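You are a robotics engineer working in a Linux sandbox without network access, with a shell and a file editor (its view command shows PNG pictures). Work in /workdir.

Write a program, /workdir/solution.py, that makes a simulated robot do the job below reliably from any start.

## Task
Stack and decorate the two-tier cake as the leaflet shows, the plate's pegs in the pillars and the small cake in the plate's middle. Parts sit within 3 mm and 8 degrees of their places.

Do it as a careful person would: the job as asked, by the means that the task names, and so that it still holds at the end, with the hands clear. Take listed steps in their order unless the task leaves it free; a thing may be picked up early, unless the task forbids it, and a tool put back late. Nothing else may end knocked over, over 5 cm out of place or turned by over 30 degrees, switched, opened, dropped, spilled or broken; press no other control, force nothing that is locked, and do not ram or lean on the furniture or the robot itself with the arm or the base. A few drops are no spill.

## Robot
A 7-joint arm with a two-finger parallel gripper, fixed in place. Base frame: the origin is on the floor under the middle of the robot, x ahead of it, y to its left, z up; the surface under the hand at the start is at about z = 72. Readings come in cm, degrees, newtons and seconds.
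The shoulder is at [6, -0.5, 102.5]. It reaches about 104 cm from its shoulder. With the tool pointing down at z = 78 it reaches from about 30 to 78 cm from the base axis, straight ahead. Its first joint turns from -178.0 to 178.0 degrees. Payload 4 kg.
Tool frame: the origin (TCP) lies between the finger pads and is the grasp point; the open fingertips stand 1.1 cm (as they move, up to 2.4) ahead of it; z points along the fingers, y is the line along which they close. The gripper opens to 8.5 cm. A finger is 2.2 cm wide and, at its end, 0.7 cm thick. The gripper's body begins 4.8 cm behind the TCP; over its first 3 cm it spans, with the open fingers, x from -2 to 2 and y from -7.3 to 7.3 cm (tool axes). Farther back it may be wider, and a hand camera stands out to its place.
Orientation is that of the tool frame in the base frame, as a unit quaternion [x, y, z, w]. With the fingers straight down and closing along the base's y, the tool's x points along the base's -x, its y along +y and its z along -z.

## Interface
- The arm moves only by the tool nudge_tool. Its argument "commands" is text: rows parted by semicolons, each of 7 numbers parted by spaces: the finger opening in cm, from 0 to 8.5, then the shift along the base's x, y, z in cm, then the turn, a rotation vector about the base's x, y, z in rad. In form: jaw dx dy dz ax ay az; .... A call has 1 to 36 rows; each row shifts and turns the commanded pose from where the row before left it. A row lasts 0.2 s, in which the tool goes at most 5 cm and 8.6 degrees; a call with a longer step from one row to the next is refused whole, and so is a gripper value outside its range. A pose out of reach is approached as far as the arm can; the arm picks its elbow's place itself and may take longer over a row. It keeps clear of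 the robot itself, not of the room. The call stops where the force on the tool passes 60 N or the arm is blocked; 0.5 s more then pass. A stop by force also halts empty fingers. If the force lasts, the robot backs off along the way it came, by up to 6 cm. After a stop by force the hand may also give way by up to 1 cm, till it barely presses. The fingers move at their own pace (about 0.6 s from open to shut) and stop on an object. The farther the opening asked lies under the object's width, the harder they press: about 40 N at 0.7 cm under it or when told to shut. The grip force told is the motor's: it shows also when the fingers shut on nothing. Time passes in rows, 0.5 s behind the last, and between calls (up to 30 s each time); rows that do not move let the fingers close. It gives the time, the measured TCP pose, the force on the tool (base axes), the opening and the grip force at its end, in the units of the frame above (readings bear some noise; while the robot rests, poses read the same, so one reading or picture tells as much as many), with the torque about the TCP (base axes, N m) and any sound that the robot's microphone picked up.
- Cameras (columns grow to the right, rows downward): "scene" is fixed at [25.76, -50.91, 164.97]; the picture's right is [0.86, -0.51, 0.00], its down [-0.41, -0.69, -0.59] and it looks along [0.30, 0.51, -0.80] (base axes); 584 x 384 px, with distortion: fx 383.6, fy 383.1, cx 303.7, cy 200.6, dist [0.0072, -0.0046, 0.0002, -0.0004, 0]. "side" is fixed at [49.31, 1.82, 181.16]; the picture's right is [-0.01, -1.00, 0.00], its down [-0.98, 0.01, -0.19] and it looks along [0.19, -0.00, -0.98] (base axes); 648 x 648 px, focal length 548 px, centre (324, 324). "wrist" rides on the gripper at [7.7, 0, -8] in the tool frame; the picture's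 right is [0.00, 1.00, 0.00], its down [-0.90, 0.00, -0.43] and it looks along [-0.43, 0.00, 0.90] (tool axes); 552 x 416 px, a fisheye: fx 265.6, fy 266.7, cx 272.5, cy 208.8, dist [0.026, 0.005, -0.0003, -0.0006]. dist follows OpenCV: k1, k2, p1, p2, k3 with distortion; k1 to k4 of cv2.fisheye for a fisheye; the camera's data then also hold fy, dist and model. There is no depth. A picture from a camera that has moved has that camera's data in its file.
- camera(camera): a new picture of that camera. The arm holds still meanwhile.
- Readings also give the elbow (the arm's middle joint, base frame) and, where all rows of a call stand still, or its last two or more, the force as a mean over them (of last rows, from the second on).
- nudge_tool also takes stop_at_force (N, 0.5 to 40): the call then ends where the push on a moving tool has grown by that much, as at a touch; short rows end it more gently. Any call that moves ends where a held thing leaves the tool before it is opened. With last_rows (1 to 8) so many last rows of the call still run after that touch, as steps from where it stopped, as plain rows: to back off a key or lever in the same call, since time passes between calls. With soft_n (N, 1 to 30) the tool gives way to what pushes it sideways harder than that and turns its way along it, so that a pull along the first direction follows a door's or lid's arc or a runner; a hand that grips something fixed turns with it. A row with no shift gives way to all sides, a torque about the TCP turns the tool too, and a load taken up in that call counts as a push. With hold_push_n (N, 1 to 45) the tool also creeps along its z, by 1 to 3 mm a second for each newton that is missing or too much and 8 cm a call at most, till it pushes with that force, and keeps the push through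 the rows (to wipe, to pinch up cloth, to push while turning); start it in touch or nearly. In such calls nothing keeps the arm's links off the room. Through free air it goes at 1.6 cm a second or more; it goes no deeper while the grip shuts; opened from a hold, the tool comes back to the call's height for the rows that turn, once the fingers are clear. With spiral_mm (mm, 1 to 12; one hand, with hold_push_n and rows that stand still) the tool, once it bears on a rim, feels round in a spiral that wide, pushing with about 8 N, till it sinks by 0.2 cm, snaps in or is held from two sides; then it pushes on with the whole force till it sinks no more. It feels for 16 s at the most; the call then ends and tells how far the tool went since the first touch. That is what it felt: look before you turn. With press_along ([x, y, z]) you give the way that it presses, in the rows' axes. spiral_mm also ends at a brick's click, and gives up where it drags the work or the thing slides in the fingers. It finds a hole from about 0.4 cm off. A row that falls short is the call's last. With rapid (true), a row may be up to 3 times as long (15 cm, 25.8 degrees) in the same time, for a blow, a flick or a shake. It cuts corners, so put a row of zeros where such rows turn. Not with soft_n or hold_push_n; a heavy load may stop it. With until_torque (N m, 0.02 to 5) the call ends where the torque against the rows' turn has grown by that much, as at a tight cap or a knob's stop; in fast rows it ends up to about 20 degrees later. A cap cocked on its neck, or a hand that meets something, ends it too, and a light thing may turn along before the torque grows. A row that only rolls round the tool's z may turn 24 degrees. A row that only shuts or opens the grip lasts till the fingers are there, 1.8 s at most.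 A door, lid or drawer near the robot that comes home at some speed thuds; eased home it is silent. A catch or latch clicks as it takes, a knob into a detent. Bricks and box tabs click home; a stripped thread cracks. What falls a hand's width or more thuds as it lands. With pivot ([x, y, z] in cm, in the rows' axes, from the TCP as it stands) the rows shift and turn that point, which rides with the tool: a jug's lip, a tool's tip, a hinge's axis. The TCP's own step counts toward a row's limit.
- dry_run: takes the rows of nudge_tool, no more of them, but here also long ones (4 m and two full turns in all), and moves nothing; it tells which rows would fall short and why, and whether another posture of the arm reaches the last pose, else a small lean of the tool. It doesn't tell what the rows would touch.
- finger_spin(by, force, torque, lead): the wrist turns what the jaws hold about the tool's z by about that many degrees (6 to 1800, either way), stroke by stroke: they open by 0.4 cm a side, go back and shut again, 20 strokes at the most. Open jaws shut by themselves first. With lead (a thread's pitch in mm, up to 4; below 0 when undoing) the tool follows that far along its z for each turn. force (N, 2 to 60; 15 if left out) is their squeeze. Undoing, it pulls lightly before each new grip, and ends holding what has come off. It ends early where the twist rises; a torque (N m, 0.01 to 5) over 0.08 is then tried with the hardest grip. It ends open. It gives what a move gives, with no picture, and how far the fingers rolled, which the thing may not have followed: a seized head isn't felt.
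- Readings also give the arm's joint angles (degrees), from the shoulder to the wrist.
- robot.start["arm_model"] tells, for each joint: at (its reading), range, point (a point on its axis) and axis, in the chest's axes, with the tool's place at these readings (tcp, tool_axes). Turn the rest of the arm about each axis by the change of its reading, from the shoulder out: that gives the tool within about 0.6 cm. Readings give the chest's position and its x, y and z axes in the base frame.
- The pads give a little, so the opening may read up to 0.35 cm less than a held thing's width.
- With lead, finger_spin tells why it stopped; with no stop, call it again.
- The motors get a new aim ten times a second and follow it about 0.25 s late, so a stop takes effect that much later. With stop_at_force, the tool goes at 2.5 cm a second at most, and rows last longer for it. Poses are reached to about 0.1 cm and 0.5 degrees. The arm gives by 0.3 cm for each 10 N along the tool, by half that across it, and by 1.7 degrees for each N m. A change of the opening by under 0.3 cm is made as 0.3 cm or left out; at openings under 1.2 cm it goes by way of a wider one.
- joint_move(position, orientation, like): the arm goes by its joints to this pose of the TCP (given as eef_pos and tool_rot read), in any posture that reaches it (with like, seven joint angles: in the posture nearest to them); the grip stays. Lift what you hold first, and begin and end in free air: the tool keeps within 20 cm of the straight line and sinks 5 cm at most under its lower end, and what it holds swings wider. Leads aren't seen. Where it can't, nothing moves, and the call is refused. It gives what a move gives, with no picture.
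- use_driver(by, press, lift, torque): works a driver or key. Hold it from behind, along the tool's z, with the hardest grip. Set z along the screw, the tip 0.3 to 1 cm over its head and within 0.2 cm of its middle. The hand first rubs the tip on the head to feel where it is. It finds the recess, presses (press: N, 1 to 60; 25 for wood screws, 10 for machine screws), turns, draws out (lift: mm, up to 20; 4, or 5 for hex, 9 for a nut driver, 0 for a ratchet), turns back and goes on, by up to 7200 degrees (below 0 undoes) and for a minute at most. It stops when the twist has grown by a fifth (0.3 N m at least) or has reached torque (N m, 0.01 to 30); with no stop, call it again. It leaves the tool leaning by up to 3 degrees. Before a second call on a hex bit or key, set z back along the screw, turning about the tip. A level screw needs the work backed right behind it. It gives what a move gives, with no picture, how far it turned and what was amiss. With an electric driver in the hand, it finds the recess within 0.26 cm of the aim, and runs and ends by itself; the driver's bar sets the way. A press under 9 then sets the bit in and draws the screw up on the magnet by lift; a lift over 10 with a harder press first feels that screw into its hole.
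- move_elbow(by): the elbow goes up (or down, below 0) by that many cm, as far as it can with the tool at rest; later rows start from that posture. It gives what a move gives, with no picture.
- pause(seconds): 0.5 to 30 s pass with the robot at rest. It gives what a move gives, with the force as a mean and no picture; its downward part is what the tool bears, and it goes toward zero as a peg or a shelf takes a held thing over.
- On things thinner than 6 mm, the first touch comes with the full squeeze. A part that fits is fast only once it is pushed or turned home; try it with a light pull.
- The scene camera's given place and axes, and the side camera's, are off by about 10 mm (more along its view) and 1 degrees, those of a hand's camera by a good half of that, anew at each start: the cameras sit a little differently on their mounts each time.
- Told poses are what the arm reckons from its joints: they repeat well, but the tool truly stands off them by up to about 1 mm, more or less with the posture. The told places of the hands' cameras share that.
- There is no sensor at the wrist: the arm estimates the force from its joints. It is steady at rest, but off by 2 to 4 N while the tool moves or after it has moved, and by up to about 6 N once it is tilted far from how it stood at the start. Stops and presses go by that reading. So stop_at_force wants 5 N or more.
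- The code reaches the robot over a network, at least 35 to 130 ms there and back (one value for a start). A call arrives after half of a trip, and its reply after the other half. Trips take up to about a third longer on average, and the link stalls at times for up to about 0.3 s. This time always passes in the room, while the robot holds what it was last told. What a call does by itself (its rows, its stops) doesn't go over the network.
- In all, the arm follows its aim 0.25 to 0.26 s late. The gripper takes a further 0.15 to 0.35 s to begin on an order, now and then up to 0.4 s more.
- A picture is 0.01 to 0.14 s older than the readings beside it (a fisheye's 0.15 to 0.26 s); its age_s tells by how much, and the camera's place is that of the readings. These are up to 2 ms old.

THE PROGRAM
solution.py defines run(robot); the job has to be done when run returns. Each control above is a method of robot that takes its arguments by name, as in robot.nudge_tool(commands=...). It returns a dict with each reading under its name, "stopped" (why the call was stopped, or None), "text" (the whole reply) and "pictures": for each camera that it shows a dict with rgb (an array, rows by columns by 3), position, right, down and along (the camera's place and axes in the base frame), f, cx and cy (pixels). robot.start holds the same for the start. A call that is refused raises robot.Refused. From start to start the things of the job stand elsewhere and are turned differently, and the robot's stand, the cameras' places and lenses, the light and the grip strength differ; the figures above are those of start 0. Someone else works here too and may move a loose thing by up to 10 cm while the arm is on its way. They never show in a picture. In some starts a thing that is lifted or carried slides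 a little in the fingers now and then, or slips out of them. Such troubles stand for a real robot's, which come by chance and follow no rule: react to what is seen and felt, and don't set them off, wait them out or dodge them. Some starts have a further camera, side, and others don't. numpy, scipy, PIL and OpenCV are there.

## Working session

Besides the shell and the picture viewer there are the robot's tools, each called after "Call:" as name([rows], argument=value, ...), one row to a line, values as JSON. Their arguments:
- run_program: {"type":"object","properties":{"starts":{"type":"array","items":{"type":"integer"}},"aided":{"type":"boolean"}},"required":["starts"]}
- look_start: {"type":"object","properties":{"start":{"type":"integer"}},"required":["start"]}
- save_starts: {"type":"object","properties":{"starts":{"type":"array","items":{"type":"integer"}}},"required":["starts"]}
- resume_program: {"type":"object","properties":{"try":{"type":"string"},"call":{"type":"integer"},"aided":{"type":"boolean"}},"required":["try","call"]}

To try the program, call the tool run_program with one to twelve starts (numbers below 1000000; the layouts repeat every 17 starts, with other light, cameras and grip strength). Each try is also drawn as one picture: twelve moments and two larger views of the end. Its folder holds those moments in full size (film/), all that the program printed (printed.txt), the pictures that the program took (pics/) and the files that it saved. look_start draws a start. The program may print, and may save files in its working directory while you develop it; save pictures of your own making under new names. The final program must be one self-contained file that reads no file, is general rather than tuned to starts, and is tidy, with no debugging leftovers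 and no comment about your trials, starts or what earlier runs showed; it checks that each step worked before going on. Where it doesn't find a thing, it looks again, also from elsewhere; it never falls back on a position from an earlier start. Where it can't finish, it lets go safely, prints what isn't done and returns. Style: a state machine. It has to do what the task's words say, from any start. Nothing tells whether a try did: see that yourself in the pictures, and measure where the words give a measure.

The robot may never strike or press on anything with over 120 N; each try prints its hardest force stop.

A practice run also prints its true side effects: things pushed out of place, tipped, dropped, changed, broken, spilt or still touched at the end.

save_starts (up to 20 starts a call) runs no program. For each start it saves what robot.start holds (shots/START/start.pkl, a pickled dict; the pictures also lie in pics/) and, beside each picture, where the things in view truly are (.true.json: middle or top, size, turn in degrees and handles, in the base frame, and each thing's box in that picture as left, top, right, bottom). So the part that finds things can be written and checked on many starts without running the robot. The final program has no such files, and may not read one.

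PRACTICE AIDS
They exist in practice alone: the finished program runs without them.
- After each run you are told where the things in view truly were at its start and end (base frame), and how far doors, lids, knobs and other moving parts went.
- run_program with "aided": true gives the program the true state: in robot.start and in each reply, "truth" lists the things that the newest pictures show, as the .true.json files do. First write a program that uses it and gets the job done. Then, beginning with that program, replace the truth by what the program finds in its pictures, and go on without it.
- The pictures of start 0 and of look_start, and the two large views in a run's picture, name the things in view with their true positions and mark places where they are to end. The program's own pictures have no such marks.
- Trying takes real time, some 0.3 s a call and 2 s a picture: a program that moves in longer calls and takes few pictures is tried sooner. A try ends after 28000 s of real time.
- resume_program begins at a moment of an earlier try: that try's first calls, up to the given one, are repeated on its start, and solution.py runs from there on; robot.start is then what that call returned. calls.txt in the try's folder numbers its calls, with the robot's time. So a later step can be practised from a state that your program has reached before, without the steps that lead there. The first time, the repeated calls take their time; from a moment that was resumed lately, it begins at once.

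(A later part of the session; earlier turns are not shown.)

View /workdir/v/m.png

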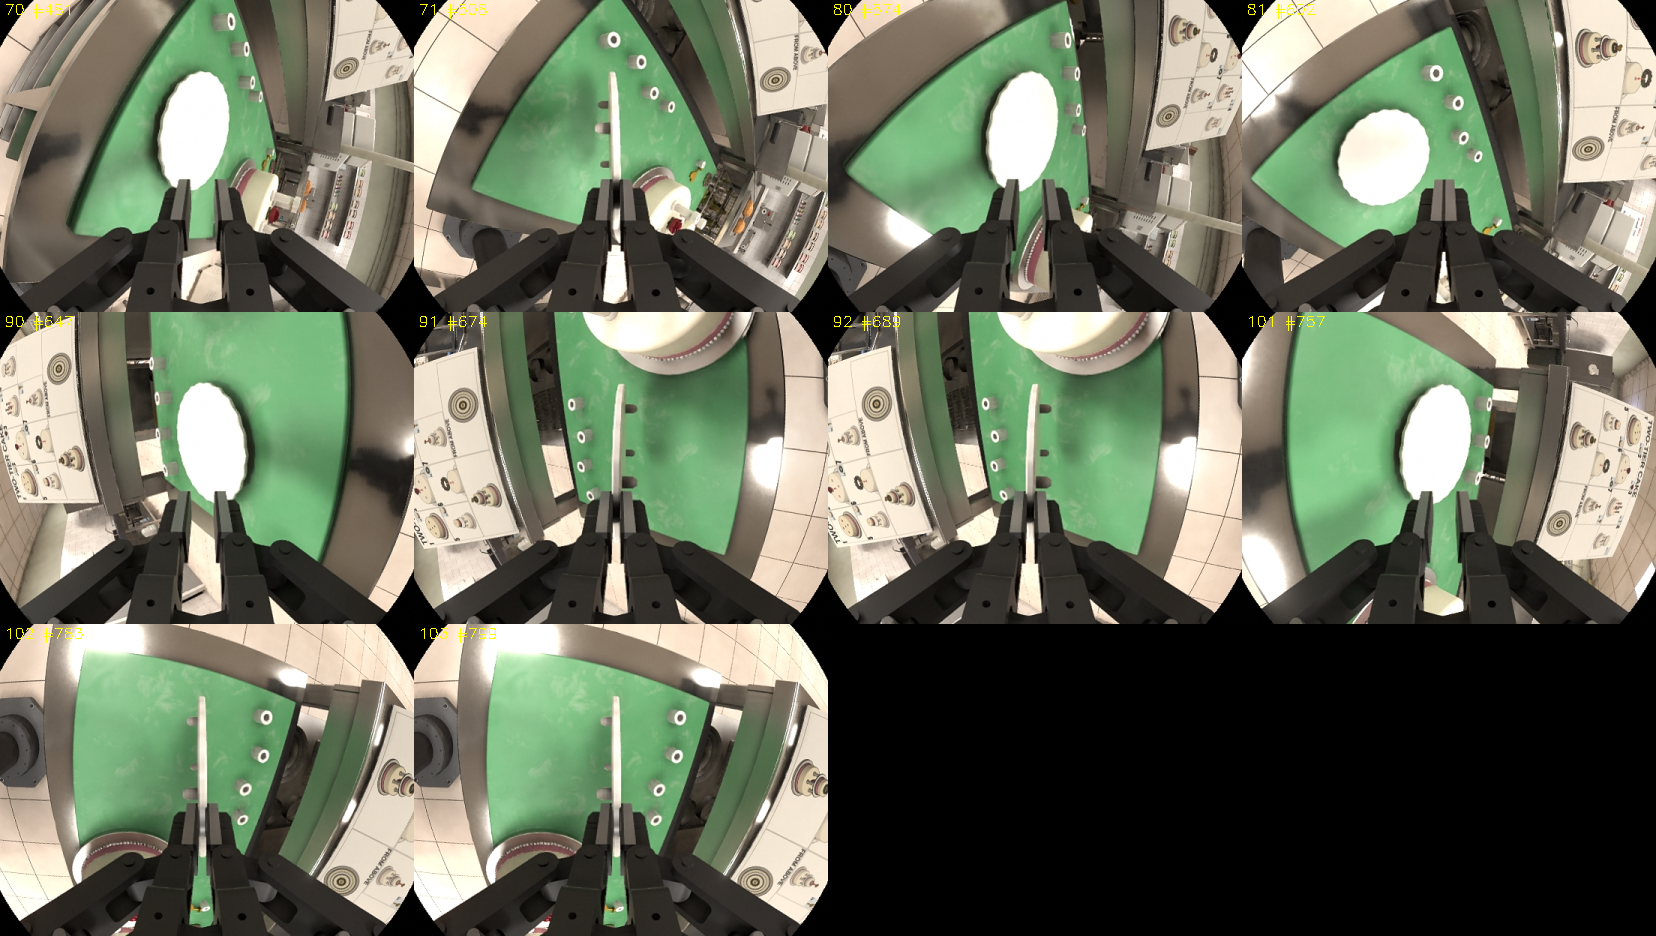

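```bash
cd /workdir; cp solution.py dev/solution_058_final.py; cat dev/build.sh dev/res.sh; wc -l dev/hooks.py dev/spy.py dev/rp.py dev/resume2.py; cat dev/hooks.py dev/rp.py; sh dev/build.sh
```

```text
#!/bin/sh
cd /workdir && cat src/*.py dev/spy.py dev/hooks.py "$@" > solution.py && python3 -m py_compile solution.py && wc -l solution.py
#!/bin/sh
# usage: res.sh run call
cd /workdir && echo "_resume('$1', $2)" > /tmp/res_args.py && sh dev/build.sh dev/resume.py /tmp/res_args.py
   84 dev/hooks.py
   44 dev/spy.py
   21 dev/rp.py
   19 dev/resume2.py
  168 total


# ---- development hooks
_TN = {'pillar': 'cake pillar', 'heart': 'heart topper', 'rose': 'sugar rose', 'wreath': 'sugar wreath', 'small cake': 'small iced cake', 'separator plate': 'separator plate', 'large cake': 'large iced cake'}
_SPY = [None]
def _err(kind, pose):
    T = [t for t in (_SPY[0].truth or []) if t['name'] == _TN.get(kind.name)]
    m = kind.middle(pose); s = f'at {m} tilt {angle_between(pose.z, UP):.0f}'
    if T:
        t = min(T, key=lambda t: norm(t['centre'] - m)); s += f" err {m - t['centre']} true tilt {t['tilt']} yaw {t['yaw']}"
    return s
def _hook(cls, name, after=None, before=None):
    if not hasattr(cls, name): return
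    f = getattr(cls, name)
    def g(self, *a, **k):
        if before: before(self, *a, **k)
        r = f(self, *a, **k)
        if after: after(self, r, *a, **k)
        return r
    setattr(cls, name, g)
_fit = fit; _QUIET = [0]; _FITS = []
def fit(kind, guess, views, *a, **k):
    pose, shares = _fit(kind, guess, views, *a, **k)
    if not _QUIET[0] and kind is not HOLDER:
        kind is DISC or log(f'@   fit {kind.name} pics {[getattr(v, "n", None) for v in views]} shares {shares} moved {kind.middle(pose) - kind.middle(guess)} turn {np.degrees(norm(guess.turn_to(pose))):.1f}', _err(kind, pose))
        _SPY[0].notes.append(('fit', kind.name, [v.n for v in views], (guess.p, guess.R), (pose.p, pose.R), shares))
    return pose, shares
_laid_flat = laid_flat
def laid_flat(kind, pose, views):
    _QUIET[0] += 1; p = _laid_flat(kind, pose, views); _QUIET[0] -= 1; p is pose and log('@     NOT flat', _err(kind, p)); return p
_dot_offsets = dot_offsets
def dot_offsets(view, points, within, *a):
    o = _dot_offsets(view, points, within, *a); a or log(f'@   dots pic {view.n} z {points[0][2]:.1f}', str(o[:, :2].round(2).tolist()).replace('[nan, nan]', '-')); return o
_calibrate = calibrate
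def calibrate(camera, views, top):
    t = _calibrate(camera, views, top); c = camera.correction
    _SPY[0].notes.append(('cal', c.p, c.R)); log('@ calibrated', c.p, np.degrees(Pose().turn_to(c)), _err(LARGE, t.moved(-LARGE_HEIGHT * UP)), 'yaw %.1f z %.2f' % (azimuth_of(t.x), t.p[2])); return t
_hook(Camera, 'look', after=lambda s, v: setattr(v, 'n', _SPY[0].npic - 1))
_hook(Search, 'find', before=lambda s, k: _QUIET.__setitem__(0, 1), after=lambda s, r, k: (_QUIET.__setitem__(0, 0), log('@   found', k.name, r and _err(k, r))))
for _n in ('survey', 'search', 'take', 'measure', 'put', 'park', 'release', 'check', 'centre', 'recover', 'finish'):
    _hook(Job, _n, before=lambda s, _n=_n: log('@ ==', _n, s.part and s.part.kind.name, s.part and s.part.middle, f'call {len(_SPY[0].trace)} pic {_SPY[0].npic}'))
_hook(Pincher, 'plan', after=lambda s, r, p, seats: log('@   plan', p.kind.name, p.middle, bool(seats), r and (r.grip.height, r.grip.slant, r.opening, round(r.cost, 2))))
_CR = []
_hook(Arm, 'creep', before=lambda s, goals, point, *a: _CR.__setitem__(slice(None), [list(goals), point, []]), after=lambda s, r, *a: log('@   creep left %.2f' % r, ' '.join(_CR[2]), s.force, s.stopped and s.stopped[:30]))
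_hook(Arm, 'glide_to_best', after=lambda s, r, t, c, *a: log('@   glide', r, r is not None and round(c[r], 2), s.pose.p, 'z', s.pose.z, 'x', s.pose.x, 'q', np.degrees(s.q).round()))
_hook(CakeFork, '_see', after=lambda s, r, p, *a: log('@   see ahead %.2f gap %.2f/%.1f' % (r, s.arm.gap, s.arm.squeeze), s.arm.force, _err(SMALL, p.pose)))
_hook(Handler, '_holding', after=lambda s, r, p, h: log('@   hold', p.kind.name, h(p.kind.height / 2 * UP), 'z', h.z, 'x', h.x, _err(p.kind, s.arm.pose * h), 'my yaw %.1f' % azimuth_of((s.arm.pose * h).x)))
_drift = drift
def drift(*a):
    r = _drift(*a); log('@   drift %.1f' % r); return r
def _at_stop(s, r, view, px):
    if px == 7: log('@   in hand', _err(s.scene.held.kind, s.arm.pose * s.hold), 'seat', s.scene.seats(s.scene.held.kind)[0].p)
_hook(Pincher, '_has_shifted', after=_at_stop)
_hook(Pincher, '_fit_hold', before=lambda s, v: _QUIET.__setitem__(0, 1), after=lambda s, r, v: (_QUIET.__setitem__(0, 0), r and fit(s.scene.held.kind, v.tool * r, [v], np.full(6, 1e-4), reaches=(2.5,))))
_hook(Pincher, '_follow_roll', before=lambda s, v, m: _QUIET.__setitem__(0, 1), after=lambda s, r, v, m: (_QUIET.__setitem__(0, 0), log('@   roll', r, '%.1f' % np.degrees(np.arcsin(s.hold.z[1])), 'pic', v.n)))
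_hook(CakeFork, '_rock', after=lambda s, r, d: log('@   rocked %.2f' % (d @ s.arm.pose.x), [len(t[1]['commands'].split(';')) for t in _SPY[0].trace[-3:] if t[0] == 'nudge_tool']))
_hook(Arm, 'pinch', after=lambda s, r, *a: (r or s.robot.camera(camera='wrist'), log('@   pinch', r, s.gap, s.squeeze, s.pose.p, s.force, r or _SPY[0].npic - 1)))
_hook(Arm, 'feel', after=lambda s, r, goal, *a, **k: _CR and _CR[0] and _CR[2].append('(%d,%d,%d)' % tuple(np.round(100 * (s.pose(_CR[1]) - _CR[0].pop(0)(_CR[1]))))))
_setback = Setback.__init__
Setback.__init__ = lambda s, *a: (_setback(s, *a), log('@ SETBACK', *a))[0]

def _snap(job):
    sc = job.scene; n = sum(not isinstance(t[2], str) for t in _SPY[0].trace) - 1 + _BASE[0]
    _SPY[0].notes.append(('state', n, (sc.board.p, sc.board.R), [(p.kind.name, p.pose.p, p.pose.R, p.placed) for p in sc.parts], (job.eyes.camera.correction.p, job.eyes.camera.correction.R), job.eyes.camera.gain, job.centred))
    log('@ == choose at', n)
_BASE = [0]
_hook(Job, 'choose', before=_snap)
_hook(Eyes, 'measure_top_tier', after=lambda s, r: log('@   top tier miss', r[:2], _err(SMALL, s.scene.placed(SMALL)[0].pose), [(w.pose.p - s.scene.placed(SMALL)[0].pose.p)[:2] for w in s.scene.placed(WREATH)]))
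_hook(CakeFork, '_push', before=lambda s, g, a: log('@   push to', g, round(a)))
_hook(CakeFork, '_stroke', before=lambda s, g: log('@   stroke', round(norm(g), 2)))
_hook(PlateTongs, '_fit_discs', after=lambda s, r, v, *a: log('@   disc', v.n, len(r), r and _err(PLATE, r[0]), r and (v.tool.inverse() * r[0])(UP) - s.hold(UP)))
_hook(Eyes, 'find_on_tower', before=lambda s, k: _QUIET.__setitem__(0, 1), after=lambda s, r, k: (_QUIET.__setitem__(0, 0), log('@   on tower', k.name, r and _err(k, r.pose))))
_sinking = sinking
def sinking(*a):
    r = _sinking(*a); log('@   sinking %.2f' % r, [(t['name'][:5], t['centre']) for t in _SPY[0].truth or [] if t['name'] in ('sugar wreath', 'heart topper')]); return r
_recover = Job.recover
def _recover2(self):
    import sys as _s
    return _recover(self)
_print0 = print
def print(*a):
    import sys as _s
    if _s.exc_info()[0] not in (None, Setback): log('@ SETBACK EXC', _traceback.format_exc().replace('\n', ' | ')[-600:])
    _print0(*a)
import sys,time; sys.path.insert(0,'/workdir/dev')
from ds import *
L=lib(); globals().update({k:v for k,v in L.items() if not k.startswith('__')})
KINDS={k.name:k for k in (PILLAR,HEART,ROSE,WREATH,SMALL,PLATE,LARGE,HOLDER)}
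def replay(run):
    d=sorted(glob.glob(f'/workdir/runs/{run}'))[0]
    cam,V=views(L,tr.shots(tr.load(d+'/trace.pkl'))); N=pickle.load(open(d+'/notes.pkl','rb'))
    for n in N:
        if n[0]=='cal': cam.correction=Pose(n[1],n[2]); cam.doubt=0.25
    for i,v in enumerate(V): v.n=i
    return V,N
def fits(run,which,size=220,zoom=2,cols=4,guess=False):
    V,N=replay(run); ims=[]; lab=[]
    for n in N:
        if n[0]=='fit':
            for k,sh in zip(n[2],n[5]):
                if which(n[1],k):
                    ims.append(overlay(L,V[k],KINDS[n[1]],Pose(*n[3 if guess else 4]),size,zoom,(0,0,255) if n[1] in('rose','wreath') else (255,0,0))); lab.append(f'{k} {n[1]} {sh:.2f}')
    mont(ims,cols,'/workdir/v/m.png',lab)
if __name__=='__main__':
    fits(sys.argv[1],eval('lambda name,k:'+sys.argv[2]),*[eval(a) for a in sys.argv[3:]])
2584 solution.py
```

Call:
run_program(starts=[124], aided=true)

```text
start 124: the program ran to its end; ended at 1278 s after 833 calls; force stops 0; side effects: none; picture: runs/059_start124/film.png
truly, at the start (base frame, cm): large iced cake middle [59.2, -6.0, 76.8], turned 175.0 degrees; cake pillar middle [76.7, -9.0, 74.1], turned -99.0 degrees; cake pillar middle [74.1, 25.0, 74.1], turned 15.0 degrees; cake pillar middle [78.1, -2.4, 74.1], turned -122.0 degrees; cake pillar middle [62.9, -17.4, 74.1], turned 128.0 degrees; sugar rose middle [68.9, -37.2, 75.3], turned 10.0 degrees; separator plate middle [57.4, 16.3, 73.7], turned -136.0 degrees; small iced cake middle [55.4, -32.7, 75.6], turned -154.0 degrees; sugar wreath middle [76.3, -36.3, 73.6], turned -56.0 degrees; heart topper middle [75.1, -23.0, 73.7], turned -115.0 degrees
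truly, at the end (base frame, cm): large iced cake middle [59.4, -5.9, 76.8], turned 175.0 degrees; cake pillar middle [55.8, -9.0, 82.7], turned 18.0 degrees; cake pillar middle [63.1, -2.8, 82.7], turned 63.0 degrees; cake pillar middle [62.5, -9.6, 82.7], turned 107.0 degrees; cake pillar middle [56.4, -2.2, 82.7], turned -148.0 degrees; sugar rose middle [59.4, -5.9, 81.0], turned 117.0 degrees; separator plate middle [59.5, -6.0, 86.4], turned 175.0 degrees; small iced cake middle [59.4, -6.0, 89.8], turned -162.0 degrees; sugar wreath middle [59.5, -6.0, 93.1], turned -61.0 degrees; heart topper middle [59.5, -5.9, 94.2], turned -5.0 degrees
truly, parts that move: pasta roller crank turns from 0 (shut) to 360 (open) degrees: -0 at the start, -0 to -0 on the way, -0 at the end; cooking apple basket slides from 0 (shut) to 250 (open) mm: 0 at the start, 0 to 0 on the way, 0 at the end
Setback: the wreath has slid in the fingers.
The cake is stacked and decorated.
```

```bash
cd /workdir; cp dev/solution_058_final.py solution.py; cat dev/resume2.py dev/resume.py dev/spy.py; sed -n 1,40p dev/ds.py; grep -n '^@' runs/059_start124/log.txt | grep -A40 '== take separator' | cut -c1-230 | head -60; cat src/50_sight.py
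```

```text
# ---- development: go on from a hand-made state
def _resume2(start, state, things, setup):
    first = _pickle.load(open(f'/workdir/shots/{start}/start.pkl', 'rb')); first = _pack(first)
    board, corr = _pickle.load(open(f'/workdir/dev/state{state}.pkl', 'rb')); init = Job.__init__
    def begin(job, robot):
        now = robot.pause(seconds=0.5); robot.start = first; robot.trace[0] = ('start', {}, first)
        init(job, robot); job.arm._read(now); job.arm.aim = job.arm.pose; job.arm.jaw = min(now['finger_gap'], 8.5)
        sc = job.scene; sc.set_board(Pose(*board)); globals()['steel_edge'] = lambda v, m, o, n: [(19.7,43.9),(21,41.5),(22.4,43.1),(19.9,44),(19.7,43.8),(19.7,40.2),(21.2,42.8),(19.7,43.1),(20.3,43.3),(19.7,44.4),(20.4,41.6),(19.7,43.4),(19.7,40.2),(20.4,41.5),(19.7,41),(19.7,44.3),(21.6,41.2)][start % 17][int(n > 30)]; sc.furnish(None); sc.unseen = []
        x, y, yaw, upto = things; top = upright((x, y, BOARD_TOP), yaw)
        sc.large = Part(LARGE, top, True); sc.parts = [sc.large]
        for kind in Job.ORDER[:upto]:
            for _ in range(sc.WANTED[kind]): sc.parts.append(Part(kind, sc.seats(kind)[0], True))
        cam = job.eyes.camera; cam.correction = Pose(*corr); cam.doubt = 0.25
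        robot.notes.append(('cal', *corr)); log('@ calibrated before')
        def once(): del job.survey; return setup(job)
        job.survey = once
    Job.__init__ = begin


# ---- development: go on from a saved state
def _resume(run, call):
    notes = _pickle.load(open(f'/workdir/runs/{run}/notes.pkl', 'rb'))
    first = _pickle.load(open(f'/workdir/runs/{run}/trace.pkl', 'rb'))[0][2]
    _, _, board, parts, corr, gain, centred = [n for n in notes if n[0] == 'state' and n[1] == call][0]
    kinds = {k.name: k for k in (LARGE, *Job.ORDER)}; init = Job.__init__; _BASE[0] = call
    def start(job, robot):
        robot.start = {**first, **robot.pause(seconds=0.5), 'arm_model': first['arm_model']}
        now, robot.start = robot.start, first; robot.trace[0] = ('start', {}, first)
        init(job, robot); job.arm._read(now); job.arm.aim = job.arm.pose; job.arm.jaw = min(now['finger_gap'], 8.5)
        sc = job.scene; sc.set_board(Pose(*board)); globals()['steel_edge'] = lambda v, m, o, n: [(19.7,43.9),(21,41.5),(22.4,43.1),(19.9,44),(19.7,43.8),(19.7,40.2),(21.2,42.8),(19.7,43.1),(20.3,43.3),(19.7,44.4),(20.4,41.6),(19.7,43.4),(19.7,40.2),(20.4,41.5),(19.7,41),(19.7,44.3),(21.6,41.2)][int(run.split('start')[1]) % 17][int(n > 30)]; sc.furnish(None); sc.unseen = []
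        sc.parts = [Part(kinds[k], Pose(p, R), placed) for k, p, R, placed in parts]; sc.large = sc.parts[0]
        cam = job.eyes.camera; cam.correction = Pose(*corr); cam.gain = gain; cam.doubt = 0.25; job.centred = centred
        robot.notes.append(('cal', *corr)); log('@ calibrated before')
        def once(): del job.survey; return job.choose
        job.survey = once
    Job.__init__ = start


# ---- development recorder
import pickle as _pickle, traceback as _traceback, time as _time, builtins as _builtins
np.set_printoptions(precision=2, suppress=True, linewidth=200)
_LOG = []
def log(*a):
    _LOG.append(' '.join(str(x) for x in a))
def print(*a):
    log('PRINT', *a); _builtins.print(*a)
def _pack(reply):
    r = {k: v for k, v in reply.items() if k not in ('text', 'pictures')}
    r['pictures'] = {n: {**p, 'rgb': cv2.imencode('.png', p['rgb'])[1]} for n, p in (reply.get('pictures') or {}).items()}
    return r
class _Spy:
    def __init__(s, robot):
        s._r = robot; s.start = robot.start; s.Refused = robot.Refused
        s.trace = [('start', {}, _pack(robot.start))]; s.truth = robot.start.get('truth'); s.npic = 0; s.notes = []
    def __getattr__(s, name):
        def call(**kw):
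            if len(s.trace) > 4000: raise RuntimeError('call budget')
            try:
                reply = getattr(s._r, name)(**kw)
            except s.Refused as e:
                s.trace.append((name, kw, str(e))); log(f'  #{len(s.trace)-1} {name} REFUSED {e}'); raise
            s.trace.append((name, kw, _pack(reply)))
            n = len(s.trace) - 1
            if name == 'camera':
                s.truth = reply.get('truth'); log(f'  #{n} camera {s.npic}'); s.npic += 1
            elif name != 'pause':
                log(f'  #{n} {name[:5]} t={reply["t"]} p={reply["eef_pos"]} gap={reply["finger_gap"]}/{reply["gripper_force"]} F={reply["contact_force"]}', reply['stopped'] or '')
            return reply
        return call
_run = run
def run(robot):
    spy = _SPY[0] = _Spy(robot); t0 = _time.process_time()
    try:
        _run(spy)
    except Exception:
        log(_traceback.format_exc()); _builtins.print(_traceback.format_exc()[-600:])
    finally:
        log('cpu', _time.process_time() - t0, 'calls', len(spy.trace), 'pics', spy.npic)
        open('log.txt', 'w').write('\n'.join(_LOG) + '\n')
        _pickle.dump(spy.trace, open('trace.pkl', 'wb')); _pickle.dump(spy.notes, open('notes.pkl', 'wb'))
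import sys,glob,pickle,os; sys.path.insert(0,'/workdir/dev')
import numpy as np, cv2
import tr
from mont import mont
np.set_printoptions(precision=2, suppress=True, linewidth=200)
RUNS=sorted(glob.glob('/workdir/runs/02[45]_start*'),key=lambda r:int(r.split('start')[1])%17)
def lib(extra=()):
    import types; m=types.ModuleType('sol'); sys.modules['sol']=m; ns=m.__dict__
    for f in sorted(glob.glob('/workdir/src/*.py')): exec(compile(open(f).read(),f,'exec'),ns)
    return ns
def data(i):
    f=f'/workdir/dev/cache{i}.pkl'
    if not os.path.exists(f): pickle.dump(tr.shots(tr.load(RUNS[i]+'/trace.pkl')),open(f,'wb'))
    return pickle.load(open(f,'rb'))
def views(L,S,cam=None):
    cam=cam or L['Camera'](None); out=[]
    for s in S:
        st=s['state']; v=L['View'](s['pic'],L['Pose'](st['eef_pos'],L['Rotation'].from_quat(st['tool_rot']).as_matrix()),st['finger_gap'],cam)
        v.name=s['name']; v.truth=s['truth']; v.raw=s['pic']['rgb']; out.append(v)
    return cam,out
def truth(V,name):
    return [x for x in (V.truth or []) if x['name']==name]
def calviews(L,i):
    cam,V=views(L,data(i)); x=pickle.load(open('/workdir/dev/cal2.pkl','rb'))[i]
    cam.correction=L['Pose'](x[:3],L['Rotation'].from_rotvec(x[3:6]).as_matrix()); cam.doubt=0.25
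    return cam,V
def nearest_truth(v,name):
    t=truth(v,name); a=v.tool(np.array([7.7,0,-8])); d=v.tool.R@np.array([-np.sin(.244),0,np.cos(.244)])
    return min(t,key=lambda x:np.linalg.norm(np.cross(x['centre']-a,d))) if t else None
def gridded(im,step,every=1.0):
    im=np.ascontiguousarray(np.clip(im,0,255).astype(np.uint8)); h,w=im.shape[:2]
    for k in np.arange(-20,21):
        for ax,n in((0,h),(1,w)):
            p=int(round((n-1)/2+k*every/step))
            if 0<=p<n:
                if ax==0: im[p,::4]=(255,0,0) if k==0 else (0,0,255)
                else: im[::4,p]=(255,0,0) if k==0 else (0,0,255)
    return im
KN={'cake pillar':'PILLAR','heart topper':'HEART','sugar rose':'ROSE','sugar wreath':'WREATH','small iced cake':'SMALL','separator plate':'PLATE','large iced cake':'LARGE'}
def truepose(L,t):
431:@ == take separator plate [57.45 16.37 73.77] call 357 pic 53
438:@   fit separator plate pics [53, 54] shares [1. 1.] moved [-0.02 -0.03 -0.01] turn 0.3 at [57.43 16.33 73.76] tilt 0 err [0.03 0.03 0.06] true tilt 0 yaw -136.0
443:@   fit separator plate pics [53, 54, 55] shares [0.98 0.97 0.79] moved [ 0.01 -0.04  0.05] turn 0.8 at [57.44 16.29 73.8 ] tilt 1 err [ 0.04 -0.01  0.1 ] true tilt 0 yaw -136.0
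448:@   creep left 0.04 (4,-2,-6) (-5,6,1) (4,-1,1) [-0.4 -0.1  1.9] None
451:@   hold separator plate [ 0.   -0.5   8.49] z [0. 1. 0.] x [0.77 0.   0.64] at [57.47 16.25 70.73] tilt 32 err [ 0.07 -0.05 -2.97] true tilt 0 yaw -136.0 my yaw 4.4
455:@ == measure separator plate [57.43 16.32 73.75] call 380 pic 56
470:@   glide 332 1.37 [61.68 27.13 91.28] z [ 0.41 -0.49 -0.77] x [0.77 0.64 0.  ] q [ 43.  50.  -3.  67.  44.  73. -23.]
472:@   disc 56 3 at [65.   23.24 84.47] tilt 50 err [0.   0.04 0.07] true tilt 50 yaw -137.0 [0.05 0.05 0.01]
473:@   fit separator plate pics [56] shares [0.88] moved [ 0.05  0.02 -0.04] turn 0.3 at [65.05 23.26 84.43] tilt 50 err [0.05 0.06 0.03] true tilt 50 yaw -137.0
474:@   hold separator plate [ 0.1  -0.47  8.54] z [0.   1.   0.01] x [ 1.   -0.   -0.08] at [65.05 23.26 84.43] tilt 50 err [0.05 0.06 0.03] true tilt 50 yaw -137.0 my yaw 42.9
475:@ == put separator plate [57.43 16.32 73.75] call 396 pic 57
476:@   glide None False [61.68 27.13 91.28] z [ 0.41 -0.49 -0.77] x [0.77 0.64 0.  ] q [ 43.  50.  -3.  67.  44.  73. -23.]
477:@ == park separator plate [57.43 16.32 73.75] call 396 pic 57
490:@   glide 0 0.0 [52.58 22.19 84.32] z [ 0.64 -0.77 -0.  ] x [0.77 0.64 0.  ] q [ 68.  76.  14.  82.  62.  88. -64.]
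494:@ == release separator plate [58.12 15.7  73.75] call 411 pic 57
498:@ == survey separator plate [58.12 15.7  73.75] call 415 pic 57
520:@   fit large cake pics [59, 60, 62, 61] shares [0.87 0.51 0.61 0.37] moved [0.05 0.01 0.17] turn 0.1 at [59.19 -5.87 77.07] tilt 0 err [-0.01  0.13  0.27] true tilt 0 yaw 175.0
521:@   found small cake at [ 55.51 -32.59  75.74] tilt 1 err [0.01 0.11 0.14] true tilt 0 yaw -154.0
522:@   found separator plate at [58.45 15.35 73.78] tilt 0 err [0.05 0.05 0.08] true tilt 0 yaw -135.0
523:@   found wreath at [ 76.37 -36.29  73.62] tilt 0 err [0.07 0.01 0.02] true tilt 0 yaw -56.0
524:@   found heart at [ 75.13 -22.97  73.83] tilt 96 err [0.03 0.03 0.13] true tilt 96 yaw -115.0
525:@ == choose at 438
526:@ == take separator plate [58.45 15.35 73.78] call 442 pic 63
535:@   fit separator plate pics [63, 64] shares [1. 1.] moved [ 0.02 -0.03 -0.06] turn 0.4 at [58.46 15.32 73.72] tilt 0 err [0.06 0.02 0.02] true tilt 0 yaw -135.0
540:@   fit separator plate pics [63, 64, 65] shares [0.99 0.98 0.76] moved [ 0.02 -0.02  0.03] turn 0.7 at [58.48 15.3  73.78] tilt 1 err [ 0.08 -0.    0.08] true tilt 0 yaw -135.0
545:@   creep left 0.12 (-9,6,-3) (8,3,11) (-6,-4,-9) [1.3 0.5 2.9] None
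548:@   hold separator plate [ 0.   -0.5   8.49] z [0. 1. 0.] x [0.5  0.   0.87] at [58.43 15.28 70.71] tilt 32 err [ 0.03 -0.02 -2.99] true tilt 0 yaw -135.0 my yaw 4.1
552:@ == measure separator plate [58.47 15.31 73.75] call 467 pic 66
567:@   glide 300 1.41 [53.21 29.46 91.26] z [ 0.56 -0.32 -0.77] x [0.5  0.87 0.  ] q [ 48.  38.  -8.  93.  55.  59. -28.]
569:@   disc 66 3 at [57.73 27.09 84.44] tilt 50 err [ 0.13 -0.01 -0.06] true tilt 50 yaw -129.0 [0.19 0.01 0.01]
570:@   fit separator plate pics [66] shares [0.88] moved [ 0.02  0.03 -0.05] turn 0.3 at [57.75 27.12 84.39] tilt 51 err [ 0.15  0.02 -0.11] true tilt 50 yaw -129.0
571:@   hold separator plate [ 0.22 -0.52  8.54] z [-0.    1.    0.01] x [0.97 0.   0.23] at [57.75 27.12 84.39] tilt 51 err [ 0.15  0.02 -0.11] true tilt 50 yaw -129.0 my yaw 51.4
572:@ == put separator plate [58.47 15.31 73.75] call 483 pic 67
587:@   glide 0 0.32 [57.77  2.51 89.83] z [ 0.14 -0.99  0.01] x [ 0.99  0.14 -0.01] q [ 44.  73.  18.  74.  56.  95. -52.]
589:@   fit large cake pics [67] shares [0.43] moved [ 0.05 -0.1   0.04] turn 0.1 at [59.19 -5.98 76.94] tilt 0 err [-0.01  0.02  0.14] true tilt 0 yaw 175.0
590:@   disc 67 1 at [59.14 -5.93 89.46] tilt 1 err [ 0.14 -0.13  0.06] true tilt 0 yaw 173.0 [-0.03 -0.03  0.01]
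596:@   creep left 0.08 (3,0,-1) (5,0,10) (1,-3,0) (6,-3,5) [ 2.4 -0.5  3.5] None
598:@   disc 68 3 at [59.24 -6.02 86.54] tilt 0 err [ 0.14 -0.12  0.04] true tilt 0 yaw 174.0 [-0.02 -0.06  0.01]
599:@ == release separator plate [59.2  -5.98 86.5 ] call 506 pic 69
603:@ == check separator plate [59.2  -5.98 86.5 ] call 510 pic 69
613:@   fit separator plate pics [69, 70] shares [0.61 0.78] moved [ 0.05  0.08 -0.04] turn 0.4 at [59.26 -5.9  86.46] tilt 0 err [0.06 0.1  0.06] true tilt 0 yaw 175.0
614:@ == choose at 517
615:@ == take small cake [ 55.51 -32.59  75.74] call 521 pic 71
622:@   fit small cake pics [71, 72] shares [0.96 0.73] moved [-0.01 -0.06 -0.08] turn 1.2 at [ 55.5  -32.64  75.66] tilt 1 err [0.   0.06 0.06] true tilt 0 yaw -154.0
627:@   fit small cake pics [71, 72, 73] shares [0.95 0.74 1.  ] moved [-0.01  0.   -0.  ] turn 0.6 at [ 55.5  -32.64  75.65] tilt 1 err [-0.    0.06  0.05] true tilt 0 yaw -154.0
632:@   see ahead 2.82 gap 8.53/0.2 [-2.   0.3  0.7] at [ 61.53 -26.51  75.65] tilt 0 err [ 0.03 -0.01  0.05] true tilt 0 yaw -154.0
633:@   hold small cake [2.81 0.01 0.84] z [-0.  0. -1.] x [ 0.7   0.71 -0.  ] at [ 61.53 -26.51  75.65] tilt 0 err [ 0.03 -0.01  0.05] true tilt 0 yaw -154.0 my yaw -0.0
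636:@   see ahead 2.83 gap 8.55/0.4 [-2.8 -1.4  0.8] at [ 62.03 -26.02  75.65] tilt 0 err [0.03 0.08 0.05] true tilt 0 yaw -154.0
640:@   see ahead 2.40 gap 8.55/0.1 [-5.3 -3.7  1.3] at [ 62.32 -25.5   75.65] tilt 0 err [-0.08 -0.   -0.05] true tilt 1 yaw -156.0
643:@   rocked 0.70 [36, 1]
645:@   see ahead 1.19 gap 8.55/0.4 [-0.6 -0.1 -0.4] at [ 62.14 -25.79  75.65] tilt 0 err [ 0.04  0.01 -0.05] true tilt 0 yaw -161.0
648:@   rocked 0.70 [36, 1]
650:@   see ahead 0.62 gap 8.55/0.3 [-0.6  0.3 -1.4] at [ 62.14 -25.82  75.65] tilt 0 err [0.04 0.08 0.05] true tilt 0 yaw -161.0
653:@   see ahead 0.64 gap 8.55/0.0 [ 0.2  0.4 -1.6] at [ 61.82 -26.16  75.65] tilt 0 err [ 0.02  0.04 -0.05] true tilt 0 yaw -161.0
654:@   hold small cake [0.66 0.01 0.94] z [ 0.01 -0.   -1.  ] x [0.7  0.72 0.  ] at [ 61.82 -26.16  75.65] tilt 0 err [ 0.02  0.04 -0.05] true tilt 0 yaw -161.0 my yaw -0.0
659:@ == measure small cake [ 61.82 -26.16  75.65] call 561 pic 80
661:@   see ahead 0.93 gap 8.04/3.6 [-1.  -0.9 -3.8] at [ 62.06 -25.77  81.86] tilt 1 err [0.16 0.23 0.26] true tilt 1 yaw -161.0
662:@   hold small cake [0.95 0.02 0.94] z [ 0.01 -0.   -1.  ] x [0.7  0.72 0.  ] at [ 62.06 -25.77  81.86] tilt 1 err [0.16 0.23 0.26] true tilt 1 yaw -161.0 my yaw 0.0
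663:@ == put small cake [ 62.06 -25.77  81.86] call 564 pic 81
678:@   glide 3 0.08 [58.61 -6.32 93.86] z [ 0.    0.01 -1.  ] x [0.7  0.71 0.01] q [-7. 35.  0. 78. -1. 67. 53.]


# ---------------------------------------------------------------------- measuring in pictures

def outline(view, pieces, pose, spacing=3.0):
    """Points (part frame) along a part's silhouette in a view, and the outward normals there."""
    hulls, points, normals, owners = [], [], [], []
    for number, piece in enumerate(pieces):
        pixels = view.project(pose(piece))
        order = cv2.convexHull(pixels.astype(np.float32), returnPoints=False)[:, 0]
        corners, hull = piece[order], pixels[order]
        sides = np.roll(hull, -1, 0) - hull
        outward = unit(sides[:, ::-1] * [1, -1])
        ends = np.cumsum(norm(sides))
        along = np.arange(spacing / 2, ends[-1], spacing)
        side = np.searchsorted(ends, along)
        share = ((ends[side] - along) / norm(sides)[side])[:, None]
        points.append(corners[side] * share + np.roll(corners, -1, 0)[side] * (1 - share))
        normals.append(outward[side])
        owners.append(np.full(len(side), number))
        hulls.append((outward, (outward * hull).sum(1)))
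    points, normals, owners = np.vstack(points), np.vstack(normals), np.concatenate(owners)
    beside = view.project(pose(points)) + 2 * normals
    free = view.shows(pose(points))
    for number, (outward, limits) in enumerate(hulls):
        free &= (owners == number) | ((beside @ outward.T - limits).max(1) > 0.5)
    return points[free], normals[free]


def edges(image, pixels, normals, reach):
    """How far along each normal the image falls off most clearly, and by how much it falls there."""
    offsets = np.arange(-reach - 2, reach + 2.1, 0.5)
    across = normals[:, None, ::-1] * [1, -1]
    line = pixels[:, None] + offsets[:, None] * normals[:, None]
    profile = sum(sample(image, line + aside * across) for aside in (-1, 0, 1)) / 3
    fall, offsets = profile[:, :-6] - profile[:, 6:], offsets[3:-3]
    peaks = (fall[:, 1:-1] >= fall[:, :-2]) & (fall[:, 1:-1] >= fall[:, 2:])
    best = 1 + (peaks * fall[:, 1:-1] * np.exp(-0.5 * (offsets[1:-1] / reach) ** 2)).argmax(1)
    index = np.arange(len(pixels))
    before, at, after = (fall[index, best + step] for step in (-1, 0, 1))
    shift = np.clip(0.25 * (after - before) / np.maximum(2 * at - before - after, 1e-3), -0.25, 0.25)
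    return offsets[best] + shift, at * peaks[index, best - 1]


def fit(kind, guess, views, leeway, frame=None, reaches=(8, 5, 3, 2.5)):
    """Move a guessed pose till the part's silhouette lies on the edges in the views.

    leeway: how far it may plausibly shift along and turn about the frame's axes (cm, degrees).
    Gives the pose and the share of the silhouette that edges confirm in each view.
    """
    frame = np.eye(3) if frame is None else frame
    middle = kind.middle(guess)

    def placed(change):
        shift, turn = frame @ (change * leeway)[:3], frame @ np.radians(change * leeway)[3:]
        return guess.turned(Rotation.from_rotvec(turn).as_matrix(), middle).moved(shift)

    def misses(change):
        pose = placed(change)
        return np.concatenate([((view.project(pose(points)) - marks) * normals).sum(1)
                               for view, points, normals, marks, _ in found])

    change, images = np.zeros(6), [(view.rgb @ np.float32(kind.tint).T).max(-1) for view in views]
    for reach in reaches:
        found = []
        for view, image in zip(views, images):
            points, normals = outline(view, kind.pieces, placed(change))
            pixels = view.project(placed(change)(points))
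            offsets, falls = edges(image, pixels, normals, reach)
            found.append((view, points, normals, pixels + offsets[:, None] * normals, np.clip(falls / 15 - 0.4, 0, 1)))
        clarity = np.concatenate([entry[-1] for entry in found])
        for _ in range(3):
            miss = misses(change)
            slopes = np.column_stack([(misses(change + 1e-3 * step) - miss) * 1e3 for step in np.eye(6)])
            weights = clarity / (1 + (miss / (0.3 * reach)) ** 2) / (0.5 * reach) ** 2
            change -= np.linalg.solve((slopes.T * weights) @ slopes + np.eye(6), (slopes.T * weights) @ miss + change)
    confirmed = (np.abs(misses(change)) < 1.5) & (clarity > 0.4)
    by_view = np.split(confirmed, np.cumsum([len(entry[1]) for entry in found])[:-1])
    return placed(change), np.array([hits.mean() if len(hits) > 8 else 0.0 for hits in by_view])


def best_fit(fits):
    return max(fits, key=lambda result: result[1].min())


def silhouette(view, kind, pose):
    mask = np.zeros(view.open.shape, np.uint8)
    for piece in kind.pieces:
        cv2.fillConvexPoly(mask, cv2.convexHull(view.project(pose(piece)).round().astype(np.int32)), 1)
    return mask


def drift(kind, hold, before, after, reach=14):
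    """By how many pixels a held part has shifted between two views; infinite if it is not found again."""
    mask = cv2.dilate(silhouette(before, kind, before.tool * hold), np.ones((5, 5), np.uint8)) * before.open
    left, top, width, height = cv2.boundingRect(mask.astype(np.uint8))
    window = np.s_[top:top + height, left:left + width]
    old, new = (np.sqrt(norm(np.concatenate([cv2.Sobel(view.rgb, -1, *way) for way in ((1, 0), (0, 1))], -1)))
                for view in (before, after))
    around = np.pad(new, reach)[top:top + height + 2 * reach, left:left + width + 2 * reach]
    score = np.nan_to_num(cv2.matchTemplate(around, old[window], cv2.TM_CCOEFF_NORMED, mask=mask[window]))
    best = np.unravel_index(score.argmax(), score.shape)
    return norm(np.subtract(best, reach)) if score[best] > 0.33 else np.inf


def sinking(wreath, before, after):
    """By how much the wreath at a pose has sunk between two views."""
    points = np.vstack([wreath(circle(radius, 1.0, 90)) for radius in np.arange(1.6, 2.9, 0.1)])
    points = points[before.sample(before.shading(is_pink), points) > 0.3]
    if len(points) < 100:
        raise Setback('the wreath is not seen')
    depths = np.arange(-0.2, 1.2, 0.05)
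    changes = norm(after.sample(after.rgb, points - depths[:, None, None] * UP) - before.sample(before.rgb, points))
    return depths[np.minimum(changes, 60).mean(1).argmin()]


def round_marks(marked, points, roundness):
    """The centres of the small round patches of a mask over a grid of level points."""
    step, centres = norm(points[1, 0] - points[0, 0]), []
    for contour in cv2.findContours(marked.astype(np.uint8), cv2.RETR_LIST, cv2.CHAIN_APPROX_NONE)[0]:
        moments = cv2.moments(contour)
        radius = step * math.sqrt(moments['m00'] / math.pi)
        if 0.25 < radius < 0.9 and step * cv2.minEnclosingCircle(contour)[1] < roundness * radius:
            centres.append(points[0, 0] + step * np.array([moments['m01'], moments['m10'], 0]) / moments['m00'])
    return np.reshape(centres, (-1, 3))


def dark_dots(view, middle, half):
    """The holes in a pale level surface around a point."""
    points = grid(Pose(middle), half, half, 0.04)
    shade = view.sample(view.rgb[..., 1], points)
    ground = cv2.morphologyEx(cv2.blur(shade, (5, 5)), cv2.MORPH_CLOSE, np.ones((55, 55), np.uint8))
    return round_marks((shade < 0.72 * ground) & (ground > 130), points, 1.3)


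def pink_rings(view, middle, half):
    """The pink rims of holes in a level surface around a point."""
    points = grid(Pose(middle), half, half, 0.04)
    red, green, _ = cv2.split(view.sample(view.rgb, points))
    blush = (red - green) / (red + green + 30)
    ground = cv2.morphologyEx(cv2.blur(blush, (5, 5)), cv2.MORPH_OPEN, np.ones((45, 45), np.uint8))
    return round_marks(blush > np.maximum(ground + 0.08, 0.1), points, 1.6)
```

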